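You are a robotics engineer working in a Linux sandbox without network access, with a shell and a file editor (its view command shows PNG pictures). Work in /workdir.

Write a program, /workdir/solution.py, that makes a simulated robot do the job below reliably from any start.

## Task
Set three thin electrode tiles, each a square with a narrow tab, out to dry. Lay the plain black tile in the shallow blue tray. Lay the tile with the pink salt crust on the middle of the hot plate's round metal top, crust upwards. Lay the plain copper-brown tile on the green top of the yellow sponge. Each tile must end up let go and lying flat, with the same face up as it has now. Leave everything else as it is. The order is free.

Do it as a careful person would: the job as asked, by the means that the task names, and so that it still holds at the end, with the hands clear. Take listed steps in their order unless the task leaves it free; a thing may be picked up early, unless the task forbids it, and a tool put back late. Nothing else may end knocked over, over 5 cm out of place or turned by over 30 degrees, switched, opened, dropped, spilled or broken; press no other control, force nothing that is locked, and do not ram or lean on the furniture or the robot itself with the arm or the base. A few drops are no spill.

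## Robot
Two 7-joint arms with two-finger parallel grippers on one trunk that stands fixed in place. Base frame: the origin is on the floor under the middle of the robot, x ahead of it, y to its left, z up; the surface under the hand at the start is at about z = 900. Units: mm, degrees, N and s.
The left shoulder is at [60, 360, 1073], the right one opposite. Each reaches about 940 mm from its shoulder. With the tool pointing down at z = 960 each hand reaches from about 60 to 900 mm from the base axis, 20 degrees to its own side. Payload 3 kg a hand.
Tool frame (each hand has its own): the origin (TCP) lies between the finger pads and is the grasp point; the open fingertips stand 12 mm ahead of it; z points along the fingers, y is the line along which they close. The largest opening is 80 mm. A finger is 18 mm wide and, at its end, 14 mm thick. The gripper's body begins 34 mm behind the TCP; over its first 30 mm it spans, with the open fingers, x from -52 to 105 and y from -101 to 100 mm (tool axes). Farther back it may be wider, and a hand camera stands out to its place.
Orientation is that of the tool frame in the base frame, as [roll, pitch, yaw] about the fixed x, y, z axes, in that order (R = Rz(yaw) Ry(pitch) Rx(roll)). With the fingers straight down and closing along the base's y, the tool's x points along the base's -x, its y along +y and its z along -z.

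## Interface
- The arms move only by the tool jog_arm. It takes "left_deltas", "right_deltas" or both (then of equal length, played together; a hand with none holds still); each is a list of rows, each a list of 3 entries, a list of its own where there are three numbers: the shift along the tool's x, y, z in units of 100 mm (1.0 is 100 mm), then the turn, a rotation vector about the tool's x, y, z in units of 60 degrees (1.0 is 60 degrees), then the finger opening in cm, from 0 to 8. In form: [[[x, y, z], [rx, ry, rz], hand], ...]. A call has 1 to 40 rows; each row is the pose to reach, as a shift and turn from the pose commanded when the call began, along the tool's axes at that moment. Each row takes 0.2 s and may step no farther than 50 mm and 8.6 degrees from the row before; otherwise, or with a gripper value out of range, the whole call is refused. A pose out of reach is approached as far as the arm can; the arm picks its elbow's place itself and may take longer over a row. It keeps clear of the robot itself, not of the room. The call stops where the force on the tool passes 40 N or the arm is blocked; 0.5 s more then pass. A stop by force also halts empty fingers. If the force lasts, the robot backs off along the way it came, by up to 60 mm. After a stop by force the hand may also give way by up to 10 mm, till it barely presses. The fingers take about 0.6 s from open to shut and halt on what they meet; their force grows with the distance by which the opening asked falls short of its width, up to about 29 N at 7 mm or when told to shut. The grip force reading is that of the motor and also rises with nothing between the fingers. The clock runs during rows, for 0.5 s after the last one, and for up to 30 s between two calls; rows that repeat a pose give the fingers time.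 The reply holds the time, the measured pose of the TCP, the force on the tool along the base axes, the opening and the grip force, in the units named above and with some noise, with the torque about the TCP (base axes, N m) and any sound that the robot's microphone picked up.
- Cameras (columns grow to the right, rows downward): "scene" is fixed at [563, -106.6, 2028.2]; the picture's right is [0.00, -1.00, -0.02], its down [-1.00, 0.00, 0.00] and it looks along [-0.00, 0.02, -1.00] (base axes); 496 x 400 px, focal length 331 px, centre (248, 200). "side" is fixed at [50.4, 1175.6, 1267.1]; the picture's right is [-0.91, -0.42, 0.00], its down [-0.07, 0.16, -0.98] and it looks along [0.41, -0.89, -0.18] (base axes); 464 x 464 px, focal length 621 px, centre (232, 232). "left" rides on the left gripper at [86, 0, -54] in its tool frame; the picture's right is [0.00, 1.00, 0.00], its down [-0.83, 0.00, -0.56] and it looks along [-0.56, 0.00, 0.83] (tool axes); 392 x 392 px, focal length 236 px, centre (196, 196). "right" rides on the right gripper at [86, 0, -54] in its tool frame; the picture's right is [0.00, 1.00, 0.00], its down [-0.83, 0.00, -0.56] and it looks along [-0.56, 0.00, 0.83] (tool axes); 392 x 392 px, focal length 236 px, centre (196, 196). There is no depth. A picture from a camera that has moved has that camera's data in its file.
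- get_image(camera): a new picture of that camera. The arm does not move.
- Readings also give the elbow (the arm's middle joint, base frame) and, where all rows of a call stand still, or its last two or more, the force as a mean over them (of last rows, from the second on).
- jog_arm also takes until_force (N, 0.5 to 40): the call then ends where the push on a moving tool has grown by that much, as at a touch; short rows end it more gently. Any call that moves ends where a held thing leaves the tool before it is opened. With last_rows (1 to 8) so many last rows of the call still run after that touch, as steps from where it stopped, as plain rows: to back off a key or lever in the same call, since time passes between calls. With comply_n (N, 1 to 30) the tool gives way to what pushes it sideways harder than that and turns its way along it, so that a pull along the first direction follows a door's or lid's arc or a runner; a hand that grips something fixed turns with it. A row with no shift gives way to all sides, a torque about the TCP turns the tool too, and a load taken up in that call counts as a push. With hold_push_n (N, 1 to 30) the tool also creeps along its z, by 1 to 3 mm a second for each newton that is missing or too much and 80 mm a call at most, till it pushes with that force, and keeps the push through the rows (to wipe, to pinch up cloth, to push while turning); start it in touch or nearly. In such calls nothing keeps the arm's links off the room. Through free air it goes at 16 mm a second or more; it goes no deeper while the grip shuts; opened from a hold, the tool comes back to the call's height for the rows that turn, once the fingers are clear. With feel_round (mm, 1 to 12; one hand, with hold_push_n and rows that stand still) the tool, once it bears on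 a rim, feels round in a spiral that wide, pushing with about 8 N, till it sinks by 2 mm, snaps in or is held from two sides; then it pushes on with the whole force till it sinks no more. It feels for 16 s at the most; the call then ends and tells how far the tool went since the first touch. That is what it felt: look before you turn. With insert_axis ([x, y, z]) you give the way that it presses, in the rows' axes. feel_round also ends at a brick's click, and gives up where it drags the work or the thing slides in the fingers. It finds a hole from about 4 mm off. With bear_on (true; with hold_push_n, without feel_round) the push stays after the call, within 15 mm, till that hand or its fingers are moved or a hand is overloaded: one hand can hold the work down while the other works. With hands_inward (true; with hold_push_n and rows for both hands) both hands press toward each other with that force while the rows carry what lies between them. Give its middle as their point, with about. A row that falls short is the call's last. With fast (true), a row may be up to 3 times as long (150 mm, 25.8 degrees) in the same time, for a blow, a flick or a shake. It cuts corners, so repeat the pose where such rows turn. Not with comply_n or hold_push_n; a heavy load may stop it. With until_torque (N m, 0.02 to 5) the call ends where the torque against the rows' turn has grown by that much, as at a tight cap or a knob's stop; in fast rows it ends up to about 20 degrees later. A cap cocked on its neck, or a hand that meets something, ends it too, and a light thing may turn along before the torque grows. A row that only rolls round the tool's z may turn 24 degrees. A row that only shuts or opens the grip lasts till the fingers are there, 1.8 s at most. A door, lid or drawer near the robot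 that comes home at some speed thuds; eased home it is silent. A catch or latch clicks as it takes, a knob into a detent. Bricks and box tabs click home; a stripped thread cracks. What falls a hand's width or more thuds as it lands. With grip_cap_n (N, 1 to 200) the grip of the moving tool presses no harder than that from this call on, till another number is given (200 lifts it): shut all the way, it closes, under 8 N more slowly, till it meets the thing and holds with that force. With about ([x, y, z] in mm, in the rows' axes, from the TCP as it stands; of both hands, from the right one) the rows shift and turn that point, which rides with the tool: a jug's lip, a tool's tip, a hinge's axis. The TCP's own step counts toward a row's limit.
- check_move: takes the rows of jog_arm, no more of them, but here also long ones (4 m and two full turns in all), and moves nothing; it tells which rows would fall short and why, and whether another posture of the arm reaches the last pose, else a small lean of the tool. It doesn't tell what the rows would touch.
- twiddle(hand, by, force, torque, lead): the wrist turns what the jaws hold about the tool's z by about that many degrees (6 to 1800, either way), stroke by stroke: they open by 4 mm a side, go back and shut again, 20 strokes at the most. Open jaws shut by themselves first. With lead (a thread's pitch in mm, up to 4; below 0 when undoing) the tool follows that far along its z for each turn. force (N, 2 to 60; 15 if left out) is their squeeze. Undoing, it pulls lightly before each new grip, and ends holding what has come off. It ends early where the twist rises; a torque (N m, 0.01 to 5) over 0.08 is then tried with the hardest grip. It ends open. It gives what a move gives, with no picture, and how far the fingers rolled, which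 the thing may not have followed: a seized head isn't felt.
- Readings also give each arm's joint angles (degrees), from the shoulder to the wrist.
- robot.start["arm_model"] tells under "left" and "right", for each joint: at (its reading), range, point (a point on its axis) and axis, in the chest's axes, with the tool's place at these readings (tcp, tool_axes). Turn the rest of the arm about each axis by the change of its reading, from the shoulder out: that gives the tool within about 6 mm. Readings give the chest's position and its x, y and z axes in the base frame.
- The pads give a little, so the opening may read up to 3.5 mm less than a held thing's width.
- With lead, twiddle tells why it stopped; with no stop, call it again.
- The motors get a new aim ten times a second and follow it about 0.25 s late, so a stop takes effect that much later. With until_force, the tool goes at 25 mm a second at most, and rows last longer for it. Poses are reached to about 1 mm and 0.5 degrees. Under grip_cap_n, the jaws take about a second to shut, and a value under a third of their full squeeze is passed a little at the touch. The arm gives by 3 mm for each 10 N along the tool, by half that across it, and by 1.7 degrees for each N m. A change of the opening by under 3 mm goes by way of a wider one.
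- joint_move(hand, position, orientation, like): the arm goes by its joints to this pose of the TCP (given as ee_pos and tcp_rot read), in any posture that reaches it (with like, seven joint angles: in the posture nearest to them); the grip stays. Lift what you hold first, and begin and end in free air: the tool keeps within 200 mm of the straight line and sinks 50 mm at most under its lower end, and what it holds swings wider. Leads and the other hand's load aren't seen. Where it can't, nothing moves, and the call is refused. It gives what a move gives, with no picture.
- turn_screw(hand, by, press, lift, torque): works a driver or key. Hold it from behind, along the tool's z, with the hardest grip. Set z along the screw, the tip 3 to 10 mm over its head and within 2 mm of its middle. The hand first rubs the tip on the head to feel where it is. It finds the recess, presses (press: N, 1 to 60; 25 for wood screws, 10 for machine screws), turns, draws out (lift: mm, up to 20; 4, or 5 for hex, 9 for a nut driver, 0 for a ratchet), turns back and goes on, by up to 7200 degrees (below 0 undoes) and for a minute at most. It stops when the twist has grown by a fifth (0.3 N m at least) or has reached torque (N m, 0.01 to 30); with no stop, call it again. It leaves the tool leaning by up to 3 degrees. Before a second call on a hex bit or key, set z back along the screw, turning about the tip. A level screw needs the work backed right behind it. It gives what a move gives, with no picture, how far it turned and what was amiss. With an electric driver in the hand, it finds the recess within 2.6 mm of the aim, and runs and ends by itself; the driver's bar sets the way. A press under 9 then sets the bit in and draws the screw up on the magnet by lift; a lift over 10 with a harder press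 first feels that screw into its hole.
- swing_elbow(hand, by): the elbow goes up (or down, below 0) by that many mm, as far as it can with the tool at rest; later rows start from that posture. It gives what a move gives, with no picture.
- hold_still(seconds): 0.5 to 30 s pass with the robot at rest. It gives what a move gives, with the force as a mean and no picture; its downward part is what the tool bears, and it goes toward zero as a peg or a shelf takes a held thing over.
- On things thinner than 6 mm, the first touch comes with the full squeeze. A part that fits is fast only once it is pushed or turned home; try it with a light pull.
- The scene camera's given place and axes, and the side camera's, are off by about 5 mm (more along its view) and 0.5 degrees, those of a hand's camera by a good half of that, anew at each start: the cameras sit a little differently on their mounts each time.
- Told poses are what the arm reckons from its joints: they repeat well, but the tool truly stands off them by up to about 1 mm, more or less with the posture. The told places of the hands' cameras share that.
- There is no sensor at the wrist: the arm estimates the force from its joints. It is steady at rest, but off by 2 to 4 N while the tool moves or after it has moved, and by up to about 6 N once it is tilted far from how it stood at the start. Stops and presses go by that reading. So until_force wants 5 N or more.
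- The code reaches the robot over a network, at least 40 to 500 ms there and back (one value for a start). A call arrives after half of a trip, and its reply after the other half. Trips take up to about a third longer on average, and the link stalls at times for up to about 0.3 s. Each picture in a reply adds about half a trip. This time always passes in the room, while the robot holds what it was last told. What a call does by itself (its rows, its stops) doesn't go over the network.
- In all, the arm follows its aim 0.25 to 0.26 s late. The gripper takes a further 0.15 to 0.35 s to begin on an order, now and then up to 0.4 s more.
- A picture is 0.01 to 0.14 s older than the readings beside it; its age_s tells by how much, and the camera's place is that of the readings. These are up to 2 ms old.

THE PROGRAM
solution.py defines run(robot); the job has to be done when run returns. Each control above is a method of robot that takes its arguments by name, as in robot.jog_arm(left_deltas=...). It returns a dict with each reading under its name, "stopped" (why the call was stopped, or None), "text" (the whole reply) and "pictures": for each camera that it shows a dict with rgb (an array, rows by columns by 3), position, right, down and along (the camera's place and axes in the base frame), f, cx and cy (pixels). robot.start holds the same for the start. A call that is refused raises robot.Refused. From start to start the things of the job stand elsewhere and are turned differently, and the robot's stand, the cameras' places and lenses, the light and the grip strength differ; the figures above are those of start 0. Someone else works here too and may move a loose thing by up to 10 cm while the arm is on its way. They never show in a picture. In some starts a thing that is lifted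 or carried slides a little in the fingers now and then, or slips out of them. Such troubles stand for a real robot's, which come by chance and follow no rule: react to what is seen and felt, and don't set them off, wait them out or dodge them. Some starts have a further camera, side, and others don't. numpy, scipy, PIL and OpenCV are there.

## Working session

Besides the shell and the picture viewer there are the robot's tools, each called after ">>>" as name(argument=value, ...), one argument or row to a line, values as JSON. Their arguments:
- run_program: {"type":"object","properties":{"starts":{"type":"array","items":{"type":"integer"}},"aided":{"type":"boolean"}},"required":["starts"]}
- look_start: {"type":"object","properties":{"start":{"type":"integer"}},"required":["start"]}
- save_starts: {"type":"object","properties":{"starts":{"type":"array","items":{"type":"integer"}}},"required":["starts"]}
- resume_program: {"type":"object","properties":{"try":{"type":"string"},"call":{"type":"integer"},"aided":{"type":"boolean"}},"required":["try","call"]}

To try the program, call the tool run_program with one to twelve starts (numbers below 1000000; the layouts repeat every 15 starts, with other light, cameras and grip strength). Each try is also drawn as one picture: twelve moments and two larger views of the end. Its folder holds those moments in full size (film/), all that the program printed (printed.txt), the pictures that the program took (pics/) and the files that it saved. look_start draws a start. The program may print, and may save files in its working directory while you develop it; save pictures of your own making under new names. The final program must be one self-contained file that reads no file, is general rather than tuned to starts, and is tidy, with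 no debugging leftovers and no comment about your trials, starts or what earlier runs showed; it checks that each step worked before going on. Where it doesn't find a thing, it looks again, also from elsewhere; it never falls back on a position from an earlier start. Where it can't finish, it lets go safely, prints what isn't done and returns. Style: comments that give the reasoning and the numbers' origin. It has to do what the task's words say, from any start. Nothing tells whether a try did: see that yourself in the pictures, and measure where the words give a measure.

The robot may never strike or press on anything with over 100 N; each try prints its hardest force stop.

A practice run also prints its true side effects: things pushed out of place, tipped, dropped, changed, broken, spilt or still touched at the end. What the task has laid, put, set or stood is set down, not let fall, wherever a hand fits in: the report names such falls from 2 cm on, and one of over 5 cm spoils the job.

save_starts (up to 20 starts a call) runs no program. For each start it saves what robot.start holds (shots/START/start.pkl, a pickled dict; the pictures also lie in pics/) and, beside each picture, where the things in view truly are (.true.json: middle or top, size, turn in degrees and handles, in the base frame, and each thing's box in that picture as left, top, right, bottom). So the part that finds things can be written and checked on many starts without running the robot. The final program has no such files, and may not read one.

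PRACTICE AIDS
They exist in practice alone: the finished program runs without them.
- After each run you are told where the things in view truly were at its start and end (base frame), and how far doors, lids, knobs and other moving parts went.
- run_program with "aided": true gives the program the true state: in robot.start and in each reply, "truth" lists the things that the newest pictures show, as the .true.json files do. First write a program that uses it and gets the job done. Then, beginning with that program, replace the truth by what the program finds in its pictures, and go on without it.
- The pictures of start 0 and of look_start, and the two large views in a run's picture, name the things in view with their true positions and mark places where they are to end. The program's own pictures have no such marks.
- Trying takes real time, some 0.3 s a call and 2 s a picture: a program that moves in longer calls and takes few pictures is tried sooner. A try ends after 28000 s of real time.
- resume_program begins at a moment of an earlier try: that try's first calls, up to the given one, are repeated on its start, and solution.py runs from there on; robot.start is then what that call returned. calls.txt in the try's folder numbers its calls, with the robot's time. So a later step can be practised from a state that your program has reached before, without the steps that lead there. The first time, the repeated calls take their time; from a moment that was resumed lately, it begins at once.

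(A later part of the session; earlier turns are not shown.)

View /tmp/a.png

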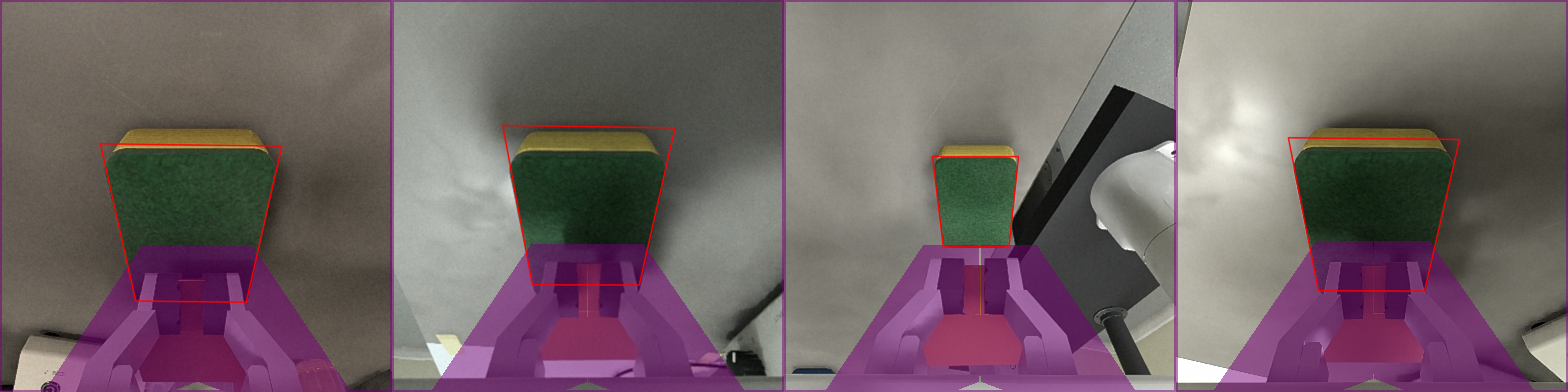

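```bash
cd /workdir; wc -l src/*.py; cat build.sh; cat /tmp/ed.py; cat src/p0_head.py src/p1_body.py
```

```text
  119 src/p0_head.py
  137 src/p1_body.py
  108 src/p2_view.py
  203 src/p3_find.py
  231 src/p4_map.py
  253 src/p5_plan.py
  536 src/p6_job.py
   17 src/t_beaker.py
   11 src/t_black.py
   82 src/t_debug.py
   12 src/t_moved.py
   30 src/t_phys.py
   13 src/t_reach.py
   13 src/t_slip.py
   20 src/t_survey.py
    6 src/t_x.py
 1791 total
#!/bin/bash
cd /workdir/src; cat p*.py t_debug.py $1 > ../solution.py; python -m py_compile ../solution.py
import re
def sub(f,a,b):
    s=open(f).read(); assert s.count(a)==1,(f,a,s.count(a)); open(f,'w').write(s.replace(a,b))
def fn(f,name,new,indent='    '):
    s=open(f).read(); m=re.search(r'^%sdef %s\(.*?(?=^%s(?:def|#|class|@|[A-Z]) ?|^\S|\Z)'%(indent,name,indent),s,re.S|re.M) if indent else re.search(r'^def %s\(.*?\n(?=\n\n\S|\Z)'%name,s,re.S|re.M)
    tail=m.group(0)[len(m.group(0).rstrip('\n')):]
    open(f,'w').write(s[:m.start()]+new.strip('\n')+tail+s[m.end():])
P0,P1,P2,P3,P4,P5,P6=['/workdir/src/'+n+'.py' for n in 'p0_head p1_body p2_view p3_find p4_map p5_plan p6_job'.split()]
"""Lay three thin electrode tiles out to dry."""
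from contextlib import suppress
from copy import copy
from dataclasses import dataclass
from itertools import combinations, product

import cv2
import numpy as np
from scipy import ndimage
from scipy.optimize import least_squares
from scipy.sparse.csgraph import dijkstra
from scipy.spatial import cKDTree
from scipy.spatial.transform import Rotation

BENCH = 900.0
HANDS = ("left", "right")
CHANCE = np.random.default_rng(0)


def unit(v):
    return v / np.linalg.norm(v, axis=-1, keepdims=True)


def wrap(angle, period=360):
    return (angle + period / 2) % period - period / 2


def axes_of(pose):
    """Rotation matrices of poses [x, y, z, roll, pitch, yaw]."""
    angles = np.asarray(pose, float)[..., 3:]
    matrices = Rotation.from_euler("xyz", angles.reshape(-1, 3), degrees=True).as_matrix()
    return matrices.reshape(angles.shape + (3,))


def placed(points, pose):
    """Points given in the frame of each pose, in the base frame."""
    pose = np.asarray(pose, float)
    return points[..., :3] @ np.swapaxes(axes_of(pose), -1, -2) + pose[..., None, :3]


def pose_of(place, axes, rough):
    """Poses from places and rotation matrices, their angles within half a turn of the rough ones."""
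    angles = Rotation.from_matrix(axes.reshape(-1, 3, 3)).as_euler("xyz", degrees=True).reshape(place.shape)
    return np.concatenate([place, rough[..., 3:] + wrap(angles - rough[..., 3:])], -1)


def compose(pose, hold):
    """The hand's pose in the base frame from its pose (the hold) in the frame of a thing."""
    return pose_of(placed(hold[..., None, :], pose)[..., 0, :], axes_of(pose) @ axes_of(hold), pose + hold)


def hold_of(pose, hand):
    return pose_of((hand - pose)[:3] @ axes_of(pose), axes_of(pose).T @ axes_of(hand), hand - pose)


def held_at(hand, hold):
    """Where the thing is, given the hand's pose and the hold."""
    axes = axes_of(hand) @ axes_of(hold).T
    return pose_of(hand[:3] - axes @ hold[:3], axes, hand - hold)


def flat(x, y, z, yaw):
    return np.array([x, y, z, 0, 0, yaw], float)


def levelled(pose):
    return pose * [1, 1, 1, 0, 0, 1]


def tilt_of(pose):
    return np.hypot(*pose[3:5])


def raised(pose, height):
    return pose + np.array([0, 0, height, 0, 0, 0])


def in_steps(path, shift, turn):
    """The poses along a path, at most so many mm and degrees apart; the first is left out."""
    poses = []
    for a, b in zip(path, path[1:]):
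        roll, pitch, yaw = np.abs(b - a)[3:]
        # Roll and yaw add up where the tool is pitched.
        steps = max(1, np.linalg.norm((b - a)[:3]) / shift, np.hypot(roll + yaw, pitch) / turn)
        poses.extend(np.linspace(a, b, int(np.ceil(steps)) + 1)[1:])
    return np.array(poses)


def evolve(score, low, high, count=800, seeds=()):
    low, high = np.array(low, float), np.array(high, float)
    trials = np.array([*seeds, *CHANCE.uniform(low, high, (count, len(low)))])
    values = np.concatenate([score(part) for part in np.array_split(trials, count // 300)])
    for fade in 0.88 ** np.arange(20):
        best = np.argsort(-values)[:int(2 + count / 40 * fade ** 1.3)]
        trials, values = trials[best], values[best]
        shape = (len(best), int(8 / fade ** 0.7), len(low))
        steps = CHANCE.normal(0, 0.16 * fade, shape) * (CHANCE.random(shape) < max(0.3, 1.5 / len(low)))
        children = np.clip(trials[:, None] + steps * (high - low), low, high)
        scores = score(children.reshape(-1, len(low))).reshape(shape[:2])
        better = scores.max(1) > values
        trials[better] = children[better, scores[better].argmax(1)]
        values = np.maximum(values, scores.max(1))
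    return trials[values.argmax()], values.max()


def spread(score, places, low, high, rounds):
    """The best score at each of many places; each place also tries what suits its neighbours."""
    low, high, count = np.array(low, float), np.array(high, float), len(places)
    neighbours = cKDTree(places).query(places, range(1, min(count, 13) + 1))[1]
    best, values = np.zeros((count, len(low))), np.full(count, -np.inf)
    for i in range(rounds):
        trials = CHANCE.uniform(low, high, best.shape)
        if i > 12 and i % 8:
            steps = CHANCE.normal(0, 0.25 * 0.03 ** (i / rounds), best.shape) * (CHANCE.random(best.shape) < 0.5)
            trials = np.clip(best[CHANCE.permuted(neighbours, axis=1)[:, 0]] + steps * (high - low), low, high)
        scores = score(trials)
        better = scores > values
        best[better], values[better] = trials[better], scores[better]
    return best, values


def ball_row(a, b, radius, count):
    return [(*p, radius) for p in np.linspace(a, b, count)]


HAND_BALLS = np.array(
    [ball for z, r in ((-52, 19), (-75, 22), (-97, 24))
     for ball in ball_row((0, r - 104, z), (0, 104 - r, z), r, 11)]
    + ball_row((92, -4, -65), (92, 4, -65), 19, 2) + ball_row((35, 0, -92), (70, 0, -75), 9, 3)
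    + [(-40, y, z, 13) for y in (-7, 7) for z in (-54, -74)]
    + ball_row((0, 0, -127), (0, 0, -157), 44, 2) + ball_row((0, -64, -132), (0, 64, -132), 28, 2))


def hand_balls(opening):
    return np.r_[HAND_BALLS, [(0, side * (opening / 2 + y), z, r) for side in (-1, 1)
                              for y, z, r in ((7, 3, 9), (9, -12, 10), (16, -27, 12))]]


class Chain:
    def __init__(self, start, hand):
        model = start["arm_model"][hand]
        chest, origin = np.array(start["chest axes"], float).T, np.array(start["chest position"])
        self.rest = np.array(model["at"])
        self.limits = np.array(model["range"], float) + [3, -3]
        self.limits[3, 0], self.limits[1, 0] = 34, -65
        self.points = np.array(model["point"]) @ chest.T + origin
        self.axes = unit(np.array(model["axis"]) @ chest.T)
        self.tcp = chest @ model["tcp"] + origin
        self.tool = Rotation.from_matrix(chest @ np.array(model["tool_axes"]).T).as_matrix()
        self.home = np.r_[self.tcp, 180 + wrap(Rotation.from_matrix(self.tool).as_euler("xyz", degrees=True) - [180, 0, 180]) - [0, 180, 0]]
        wrist, flange, down = self.points[5], self.points[6], self.tool[:, 2]
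        ahead = self.axes[4] * np.sign(self.axes[4] @ (wrist - self.points[3]))
        side = self.axes[5] * -np.sign(self.axes[5, 1] * self.points[0, 1])
        forearm = (ball_row(wrist + 40 * side, wrist + 80 * side, 48, 2)
                   + ball_row(wrist - 200 * ahead + 15 * side, wrist - 330 * ahead, 57, 3)
                   + ball_row(wrist - 45 * ahead + 92 * side, wrist - 160 * ahead + 65 * side, 40, 4))
        knuckle = (ball_row(wrist, flange - 107 * down, 48, 3)
                   + ball_row(flange - 149 * down, flange - 87 * down, 46, 2))
        self.balls = {4: np.array(forearm), 5: np.array(knuckle)}

    def frames(self, joints):
        turn, shift, frames = np.eye(3), np.zeros(3), []
        for angle, axis, point in zip(np.radians(joints - self.rest).T, self.axes, self.points):
            step = Rotation.from_rotvec(angle[:, None] * axis).as_matrix()
            shift = shift + (turn @ (point - step @ point)[..., None])[..., 0]
            turn = turn @ step
            frames.append((turn, shift))
        return frames

    def solve(self, poses, joints, rounds=3):
        wanted = axes_of(poses)
        for _ in range(rounds):
            frames = self.frames(joints)
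            turn, shift = frames[-1]
            tcp = turn @ self.tcp + shift
            twist = Rotation.from_matrix(wanted @ np.swapaxes(turn @ self.tool, 1, 2)).as_rotvec()
            error = np.c_[(poses[:, :3] - tcp) / 300, twist]
            jacobian = np.stack([np.c_[np.cross(r @ a, tcp - r @ p - t) / 300, r @ a]
                                 for (r, t), a, p in zip(frames, self.axes, self.points)], 1)
            square = np.swapaxes(jacobian, 1, 2) @ jacobian + 0.002 * np.eye(6)
            step = (jacobian @ np.linalg.solve(square, error[..., None]))[..., 0]
            step /= np.maximum(1, np.abs(step).max(1, keepdims=True) / 0.4)
            joints = np.clip(joints + np.degrees(step), *self.limits.T)
        return joints, 300 * np.linalg.norm(error, axis=1)

    def reach(self, poses):
        joints = np.tile(self.rest, (len(poses), 1))
        for share in np.linspace(0, 1, 9)[1:]:
            joints, _ = self.solve(self.home + share * (poses - self.home), joints, 1)
        return self.solve(poses, joints, 5)

    def link_balls(self, joints):
        frames = self.frames(joints)
        centres = [balls[:, :3] @ np.swapaxes(frames[i][0], 1, 2) + frames[i][1][:, None]
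                   for i, balls in self.balls.items()]
        return np.concatenate(centres, 1), np.concatenate([b[:, 3] for b in self.balls.values()])


class Arm:
    def __init__(self, robot, hand):
        self.robot, self.hand, self.chain = robot, hand, Chain(robot.start, hand)
        self.side = 1 if hand == "left" else -1
        self.middle = 180 - 70 * self.side
        self.mount = np.zeros(6)
        self.opening = 80.0
        self.pose = np.array([0, 0, 0, 180, 0, 180.0])
        self.read(robot.start)

    def read(self, reply):
        angles = self.pose[3:] + wrap(np.array(reply[self.hand + "_tcp_rot"]) - self.pose[3:])
        self.pose = np.r_[reply[self.hand + "_ee_pos"], angles]
        self.joints = np.array(reply[self.hand + "_joint angles"], float)
        self.gap = reply[self.hand + "_finger_gap"]
        self.stop = reply.get("stopped")

    def unwound(self, poses):
        return np.concatenate([poses[..., :5], self.middle + wrap(poses[..., 5:] - self.middle)], -1)

    def rows(self, poses):
        axes = axes_of(self.pose)
        shifts = (poses[:, :3] - self.pose[:3]) @ axes / 100
        turns = Rotation.from_matrix(axes.T @ axes_of(poses)).as_rotvec(degrees=True)
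        for i in range(1, len(turns)):
            if np.linalg.norm(turns[i] - turns[i - 1]) > 180:
                turns[i] -= 360 * unit(turns[i])
        return {self.hand + "_deltas": [[s.tolist(), (t / 60).tolist(), self.opening / 10]
                                        for s, t in zip(shifts, turns)]}

    def reaches(self, path):
        rows = self.rows(path[::-int(np.ceil(len(path) / 40))][::-1])
        return "fall short" not in self.robot.check_move(**rows)["text"]

    def straighten(self):
        usual = self.chain.reach(self.pose[None])[0][0]
        if np.abs(usual - self.joints).max() > 15:
            with suppress(self.robot.Refused):
                self.read(self.robot.joint_move(hand=self.hand, position=self.pose[:3].tolist(),
                                                orientation=wrap(self.pose[3:]).tolist(), like=usual.tolist()))

    def move(self, *path, step=45, opening=None, wait=0, **options):
        self.opening = self.opening if opening is None else float(opening)
        path = [self.pose, *path] + [path[-1]] * wait
        poses = in_steps(path, step, 8)
        for part in np.array_split(poses, int(np.ceil(len(poses) / 36))):
            part = np.r_[in_steps([self.pose, part[0]], 49, 8.4), part[1:]]
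            before = self.pose
            reply = self.robot.jog_arm(**self.rows(part), **options)
            at = np.array(reply[self.hand + "_ee_pos"]), axes_of(np.r_[0, 0, 0, reply[self.hand + "_tcp_rot"]])
            tried = np.r_[[before], part]
            apart = (np.linalg.norm(tried[:, :3] - at[0], axis=1)
                     + 100 * np.linalg.norm(axes_of(tried) - at[1], axis=(1, 2)))
            self.pose = tried[apart.argmin()]
            self.read(reply)
            if self.stop or np.linalg.norm(self.pose[:3] - part[-1, :3]) > 12:
                return False
        return True
```

```bash
cd /workdir; cat src/p2_view.py src/p3_find.py
```

```text
class View:
    def __init__(self, picture, hidden=()):
        self.rgb = picture["rgb"]
        self.lens = np.array([[picture["f"], 0, picture["cx"] - 0.5],
                              [0, picture["f"], picture["cy"] - 0.5], [0, 0, 1]])
        axes = np.array([picture[k] for k in ("right", "down", "along")], float)
        self.told = np.array(picture["position"], float), Rotation.from_matrix(axes).as_matrix()
        self.correct(np.zeros(6))
        self.clear = np.zeros(self.rgb.shape[:2], np.uint8)
        self.clear[2:-2, 2:-2] = 1
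        for points in hidden:
            self.hide(points)

    def hide(self, points):
        cv2.fillConvexPoly(self.clear, cv2.convexHull(self.project(points).round().astype(np.int32)), 0)

    def prepare(self, mount, grey):
        self.correct(mount)
        self.grey, self.edges = grey, edges(self)

    def correct(self, mount):
        position, axes = self.told
        self.position = position + mount[:3] @ axes
        self.axes = Rotation.from_rotvec(mount[3:], degrees=True).as_matrix() @ axes
        self.matrix = self.lens @ np.c_[self.axes, -self.axes @ self.position]

    def project(self, points):
        matrix = self.matrix.astype(points.dtype)
        q = points @ matrix[:, :3].T + matrix[:, 3]
        return q[..., :2] / np.maximum(q[..., 2:], 1)

    def rays(self, pixels):
        return unit(np.c_[pixels, np.ones(len(pixels))] @ np.linalg.inv(self.matrix[:, :3]).T)

    def onto(self, image, grid, z):
        """An image of this view laid onto a grid (rows along x) in the level plane at z."""
        plane = [[0, grid.cell, grid.x], [grid.cell, 0, grid.y], [0, 0, z], [0, 0, 1]]
        return cv2.warpPerspective(image, self.matrix @ plane, grid.shape[::-1],
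                                   flags=cv2.INTER_LINEAR | cv2.WARP_INVERSE_MAP)


@dataclass
class Grid:
    x: float
    y: float
    cell: float
    shape: tuple

    def index(self, points):
        return (points[..., :2] - [self.x, self.y]) / self.cell

    def places(self):
        return np.moveaxis(np.indices(self.shape), 0, -1) * self.cell + [self.x, self.y]


def sample(image, pixels):
    """Bilinear look-up at any array of pixels; zero outside the image."""
    flat = pixels.reshape(-1, 2).astype(np.float32)
    padded = np.r_[flat, np.zeros((-len(flat) % 4096, 2), np.float32)].reshape(-1, 4096, 2)
    values = cv2.remap(image, padded, None, cv2.INTER_LINEAR)
    return values.reshape(-1, *image.shape[2:])[:len(flat)].reshape(pixels.shape[:-1] + image.shape[2:])


def finger_shapes(pose, gap):
    """Corner points of the two fingers, a little enlarged, to blank them in a picture."""
    return [placed(np.array([(x, side * (gap / 2 + y), z) for x in (-14, 14)
                             for y, z in ((-4, 16), (19, 16), (-4, -22), (34, -34))]), pose)
            for side in (-1, 1)]


def meeting_points(a, b, u, v):
    points = cv2.triangulatePoints(a.matrix, b.matrix, u.T, v.T)
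    return (points[:3] / points[3]).T


def matched_marks(views):
    sift = cv2.SIFT_create(900, contrastThreshold=0.012)
    marks = [sift.detectAndCompute(cv2.cvtColor(v.rgb, cv2.COLOR_RGB2GRAY), v.clear) for v in views]
    # OpenCV's SIFT gives its points a quarter pixel too far right and down.
    marks = [(v, np.array([k.pt for k in keys]) - 0.25, looks)
             for v, (keys, looks) in zip(views, marks) if len(keys) > 1]
    for (a, u, a_looks), (b, v, b_looks) in combinations(marks, 2):
        matches = [(m.queryIdx, m.trainIdx) for m, rival in cv2.BFMatcher().knnMatch(a_looks, b_looks, 2)
                   if m.distance < 0.75 * rival.distance]
        if len(matches) >= 6:
            u, v = u[np.array(matches)[:, 0]], v[np.array(matches)[:, 1]]
            points = meeting_points(a, b, u, v)
            good = (np.abs(points[:, 2] - BENCH - 40) < 65) & (np.linalg.norm(a.project(points) - u, axis=1) < 8)
            if good.sum() >= 6:
                yield a, b, u[good], v[good]


def calibrate(views):
    pairs = list(matched_marks(views))

    def heights():
        return np.concatenate([[], *(meeting_points(*pair)[:, 2] for pair in pairs)]) - BENCH - 1.3

    def misses(mount, low):
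        for view in views:
            view.correct(mount)
        gaps = [unit(np.cross(a.rays(u), b.rays(v))) @ (a.position - b.position) for a, b, u, v in pairs]
        return np.concatenate([*gaps, 0.6 * heights()[low], mount / [3, 3, 3, 0.3, 0.3, 0.3]])

    rough = least_squares(misses, np.zeros(6), args=(slice(0),), loss="cauchy", f_scale=2)
    return least_squares(misses, rough.x, args=(np.abs(heights()) < 5,), loss="cauchy", f_scale=0.7).x


def polygon(corners, margin):
    """Points and outward normals along the sides of a counter-clockwise polygon, off its corners."""
    corners, samples = np.array(corners, float), []
    for a, b in zip(corners, np.roll(corners, -1, 0)):
        length, along = np.linalg.norm(b - a), unit(b - a)
        for s in np.linspace(margin, length - margin, round(length / 4)):
            samples.append((*(a + s * along), along[1], -along[0]))
    return np.array(samples)


def oblong(length, width):
    return [(x * length / 2, y * width / 2) for x, y in ((1, -1), (1, 1), (-1, 1), (-1, -1))]


@dataclass(eq=False)
class Thing:
    name: str
    corners: list
    outline: np.ndarray
    height: float
    colour: callable
    period: int = 360
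    hollow: float = 0
    taper: float = 0


def tile(name, thickness, colour):
    corners = [(31, -31), (31, -5), (68, -5), (68, 5), (31, 5), (31, 31), (-31, 31), (-31, -31)]
    return Thing(name, corners, polygon(corners, 3), thickness, colour)


def round_thing(name, radius, height, colour=None, hollow=0):
    return Thing(name, radius * RING, np.c_[radius * RING, RING], height, colour, 1, hollow)


RING = np.array([(np.cos(a), np.sin(a)) for a in np.radians(np.arange(0, 360, 6))])
BLACK = tile("black tile", 3, lambda r, b, v: (v < -0.3) & (np.abs(r) < 0.16) & (np.abs(b) < 0.2))
SALT = tile("salt tile", 1, lambda r, b, v: (r > 0.1) & (r < 0.5) & (b > -0.09) & (b < 0.2))
COPPER = tile("copper tile", 1, lambda r, b, v: ((r > 0.25) & (b < -0.2) & (b > -0.9))
              | ((v > 0.15) & (r - b > 0.2)) | (v > 9))
TRAY = Thing("blue tray", oblong(110, 75), polygon(oblong(109.4, 74.4), 11), 21,
             lambda r, b, v: (r < -0.1) & (b > 0.18), 180, 17, 2)
SPONGE = Thing("sponge", oblong(94, 63), polygon(oblong(94, 63), 8), 32,
               lambda r, b, v: (r < -0.25) & (b < -0.12), 180)
PLATE = round_thing("hot plate", 65, 80, lambda r, b, v: (np.abs(r) < 0.15) & (np.abs(b) < 0.2))
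TARGETS = {COPPER: SPONGE, SALT: PLATE, BLACK: TRAY}
TILES = tuple(TARGETS)


def colours(view, thing):
    """Where the view shows the thing's colour, judged against the bench's grey."""
    smooth = cv2.GaussianBlur(view.rgb.astype(np.float32), (0, 0), 1.5)
    red, green, blue = np.moveaxis(np.log((smooth + 4) / (view.grey + 4)), -1, 0)
    value = np.where(smooth[..., :2].min(-1) > 240, 10, (red + green + blue) / 3)
    return thing.colour(red - green, blue - green, value)


def edges(view):
    zoom = np.clip(250 / (view.position[2] - BENCH), 1, 3.5)
    image = cv2.GaussianBlur(np.sqrt(view.rgb.astype(np.float32) + 8), (0, 0), 0.7 * zoom)
    image = image @ np.float32([[1, 1, 1], [1, -1, 0], [0.5, 0.5, -1]]).T
    slope = cv2.Sobel(image, -1, 1, 0) + 1j * cv2.Sobel(image, -1, 0, 1)
    doubled = ndimage.gaussian_filter((slope ** 2).sum(-1), 0.8 * zoom)
    power = ndimage.gaussian_filter((np.abs(slope) ** 2).sum(-1), 0.8 * zoom)
    doubled /= power + 2 * np.median(power)
    rows, columns = np.indices(power.shape)
    across = np.exp(0.5j * np.angle(doubled))
    lines = np.stack([across.real, across.imag, -across.real * columns - across.imag * rows], -1)
    normal = lines @ view.matrix[:, :2] @ [1, 1j]
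    level = np.abs(doubled) * np.exp(2j * np.angle(normal))
    x, y, w = view.matrix[:, 2]
    upright = -(doubled * np.exp(-2j * np.angle(x - columns * w + 1j * (y - rows * w)))).real
    return np.float32(np.stack([level.real, level.imag, upright], -1) * view.clear[..., None])


def search(thing, views, grid, top, expected):
    """The best match of the thing's outline and colour in a level plane: its score and pose."""
    total = np.zeros((*grid.shape, 4), np.float32)
    for view in views:
        layers = np.dstack([view.edges[..., :2], colours(view, thing) * view.clear, view.clear])
        total += view.onto(layers, grid, top)
    mean = total[..., :3] / (total[..., 3:] + 0.15 * len(views) ** 0.5)
    tint = np.minimum(1, cv2.blur(mean[..., 2], (round(48 / grid.cell),) * 2) / 0.6)
    lines = cv2.GaussianBlur(mean[..., :2], (0, 0), 0.6)
    half = int(72 / grid.cell)

    def mean_along(image, points, weights):
        kernel = np.zeros((2 * half + 1,) * 2, np.float32)
        np.add.at(kernel, tuple(np.round([points.real / grid.cell, points.imag / grid.cell]).astype(int) + half), weights)
        return cv2.filter2D(image, -1, kernel / len(points), borderType=cv2.BORDER_CONSTANT)

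    best = 0, None
    for yaw in range(0, thing.period, 4):
        points, normals = (thing.outline[:, ::2] + 1j * thing.outline[:, 1::2]).T * np.exp(1j * np.radians(yaw))
        score = tint * (mean_along(lines[..., 0], points, (normals ** 2).real)
                        + mean_along(lines[..., 1], points, (normals ** 2).imag))
        if expected is not None and abs(wrap(yaw - expected[5], thing.period)) < 12:
            apart = ((grid.places() - expected[:2]) ** 2).sum(-1)
            score *= 1 + 0.45 * np.exp(-apart / 30 ** 2) + 0.15 * np.exp(-apart / 10 ** 2)
        if score.max() > best[0]:
            i, j = np.unravel_index(score.argmax(), score.shape)
            best = score.max(), flat(grid.x + i * grid.cell, grid.y + j * grid.cell, top, yaw)
    return best


def trace(thing, view, pose, reach):
    """Edge points found near the outline: which of its points they belong to, and their rays."""
    points, normals = thing.outline[:, :2], thing.outline[:, 2:]
    offsets = np.arange(-reach - 2, reach + 2.1, 0.25)
    eye = (view.position - pose[:3]) @ axes_of(pose)
    foot = (((eye[:2] - points) * normals).sum(1) / eye[2] > thing.taper / thing.height) & (thing is not PLATE)
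    marks = np.c_[points - thing.taper * foot[:, None] * normals, -thing.height * foot]
    probes = marks[:, None] + offsets[:, None] * np.pad(normals, ((0, 0), (0, 1)))[:, None]
    pixels = view.project(placed(probes, pose))
    profile = np.log(sample(view.rgb.astype(np.float32), pixels) + 12)
    if thing is TRAY:
        profile = profile[..., 2:] - profile[..., :1]
    pixel_size = np.linalg.norm(eye) / view.lens[0, 0]
    slope = np.linalg.norm(ndimage.gaussian_filter1d(profile, max(2, 2.5 * pixel_size), 1, 1), axis=-1)
    peak = (slope * np.exp(-(offsets / (1.3 * reach)) ** 2)).argmax(1)
    index = np.arange(len(points))
    seen = sample(view.clear, pixels).min(1) > 0
    good = seen & (np.abs(offsets[peak]) < reach) & (slope[index, peak] * 4 * max(1, pixel_size) > 0.025)
    return marks[good], normals[good], view.rays(pixels[index, peak][good]), seen.sum()


def refine(thing, views, pose, free=(0, 1, 5)):
    """Fit the free entries of the pose to the edges; gives it and the share of outline confirmed."""
    pose, free = pose.copy(), list(free)

    def misses(values, traces):
        pose[free] = values
        axes, gaps = axes_of(pose), []
        for view, (marks, normals, rays, _) in zip(views, traces):
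            eye, rays = (view.position - pose[:3]) @ axes, rays @ axes
            hits = eye[:2] + rays[:, :2] * ((marks[:, 2] - eye[2]) / rays[:, 2])[:, None]
            gaps.append(((hits - marks[:, :2]) * normals).sum(1))
        return np.concatenate(gaps)

    for reach in (5, 3, 2):
        traces = [trace(thing, view, pose, reach) for view in views]
        if sum(len(t[0]) for t in traces) < 12:
            return pose, 0
        fit = least_squares(misses, pose[free], args=(traces,), loss="cauchy", f_scale=reach / 5)
        gaps = misses(fit.x, traces)
    return pose, np.sum(np.abs(gaps) < 1) / sum(t[3] for t in traces)


def find(thing, views, grid, tops, least=0.3, expected=None):
    """The thing's pose, its top lying in one of these levels; None where the views don't show it."""
    if not views:
        return None
    score, pose = max((search(thing, views, grid, top, expected) for top in tops), key=lambda match: match[0])
    if score < least:
        return None
    pose, share = refine(thing, views, pose)
    return pose if share > 0.5 else None


def likeness(tile, views, blur):
    """A function that tells how well a tile at any poses agrees with the views; about 1 for a true pose."""
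    layers = [cv2.GaussianBlur(np.float32(np.dstack([v.edges[..., :2], colours(v, tile) * v.clear, v.clear])), (0, 0), blur)
              for v in views]
    rim, outwards = np.pad(tile.outline[::2].reshape(-1, 2, 2), ((0, 0), (0, 0), (0, 1))).swapaxes(0, 1)
    face = [*product((-22, 0, 22), (-22, 0, 22), [0]), (45, 0, 0), (60, 0, 0)]
    probes = np.r_[rim, face, (rim + 8 * outwards)[::3]]

    def score(poses):
        points, total = np.float32(placed(probes, poses)), 0
        along = np.float32(placed(np.cross(outwards, [0, 0, 1]), poses) - poses[:, None, :3])
        for view, layer in zip(views, layers):
            values = sample(layer, view.project(points))
            normal = np.cross(points[:, :len(rim)] - np.float32(view.position), along)
            angle = 2 * np.arctan2(normal[..., 1], normal[..., 0])
            values[:, :len(rim), 2] = values[:, :len(rim), 0] * np.cos(angle) + values[:, :len(rim), 1] * np.sin(angle)
            total = total + values[..., 2:]
        means = total[..., 0] / (total[..., 1] + 0.15 * len(views) ** 0.5)
        lines, tint, halo = (part.mean(1) for part in np.split(means, [len(rim), len(rim) + len(face)], 1))
        sunk = np.maximum(0, BENCH - 1 - points[:, :len(rim), 2].min(1))
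        return np.minimum(1, tint / 0.6) * (lines + 0.3 * (tint - halo) + 0.1) - sunk / 100

    return score


def find_askew(tile, views, low, high, level):
    """A tile's pose at any height and tilt, where that agrees clearly better than the level pose found."""
    coarse, fine = likeness(tile, views, 4), likeness(tile, views, 1)
    to_beat = 0.6 if level is None else max(0.6, fine(level[None])[0] + 0.15)
    if to_beat > 1:
        return level
    boxes = 2 * [(low, high)] + ([] if level is None else [(level[:2] - 30, level[:2] + 30)])
    trials = []
    for low, high in boxes:
        rough, _ = evolve(coarse, [*low, BENCH, -60, -60, -20], [*high, BENCH + 100, 60, 60, 380], 6000)
        for turn in range(0, 360, 90):
            seed, span = compose(rough, flat(0, 0, 0, turn)), np.array([15, 15, 15, 25, 25, 20])
            trials.append(evolve(fine, seed - span, seed + span, 900, [seed]))
    pose, share = refine(tile, views, max(trials, key=lambda trial: trial[1])[0], range(6))
    if share < 0.65 or fine(pose[None])[0] < to_beat:
        return level
    return pose if tilt_of(pose) > 5 else levelled(pose)
```

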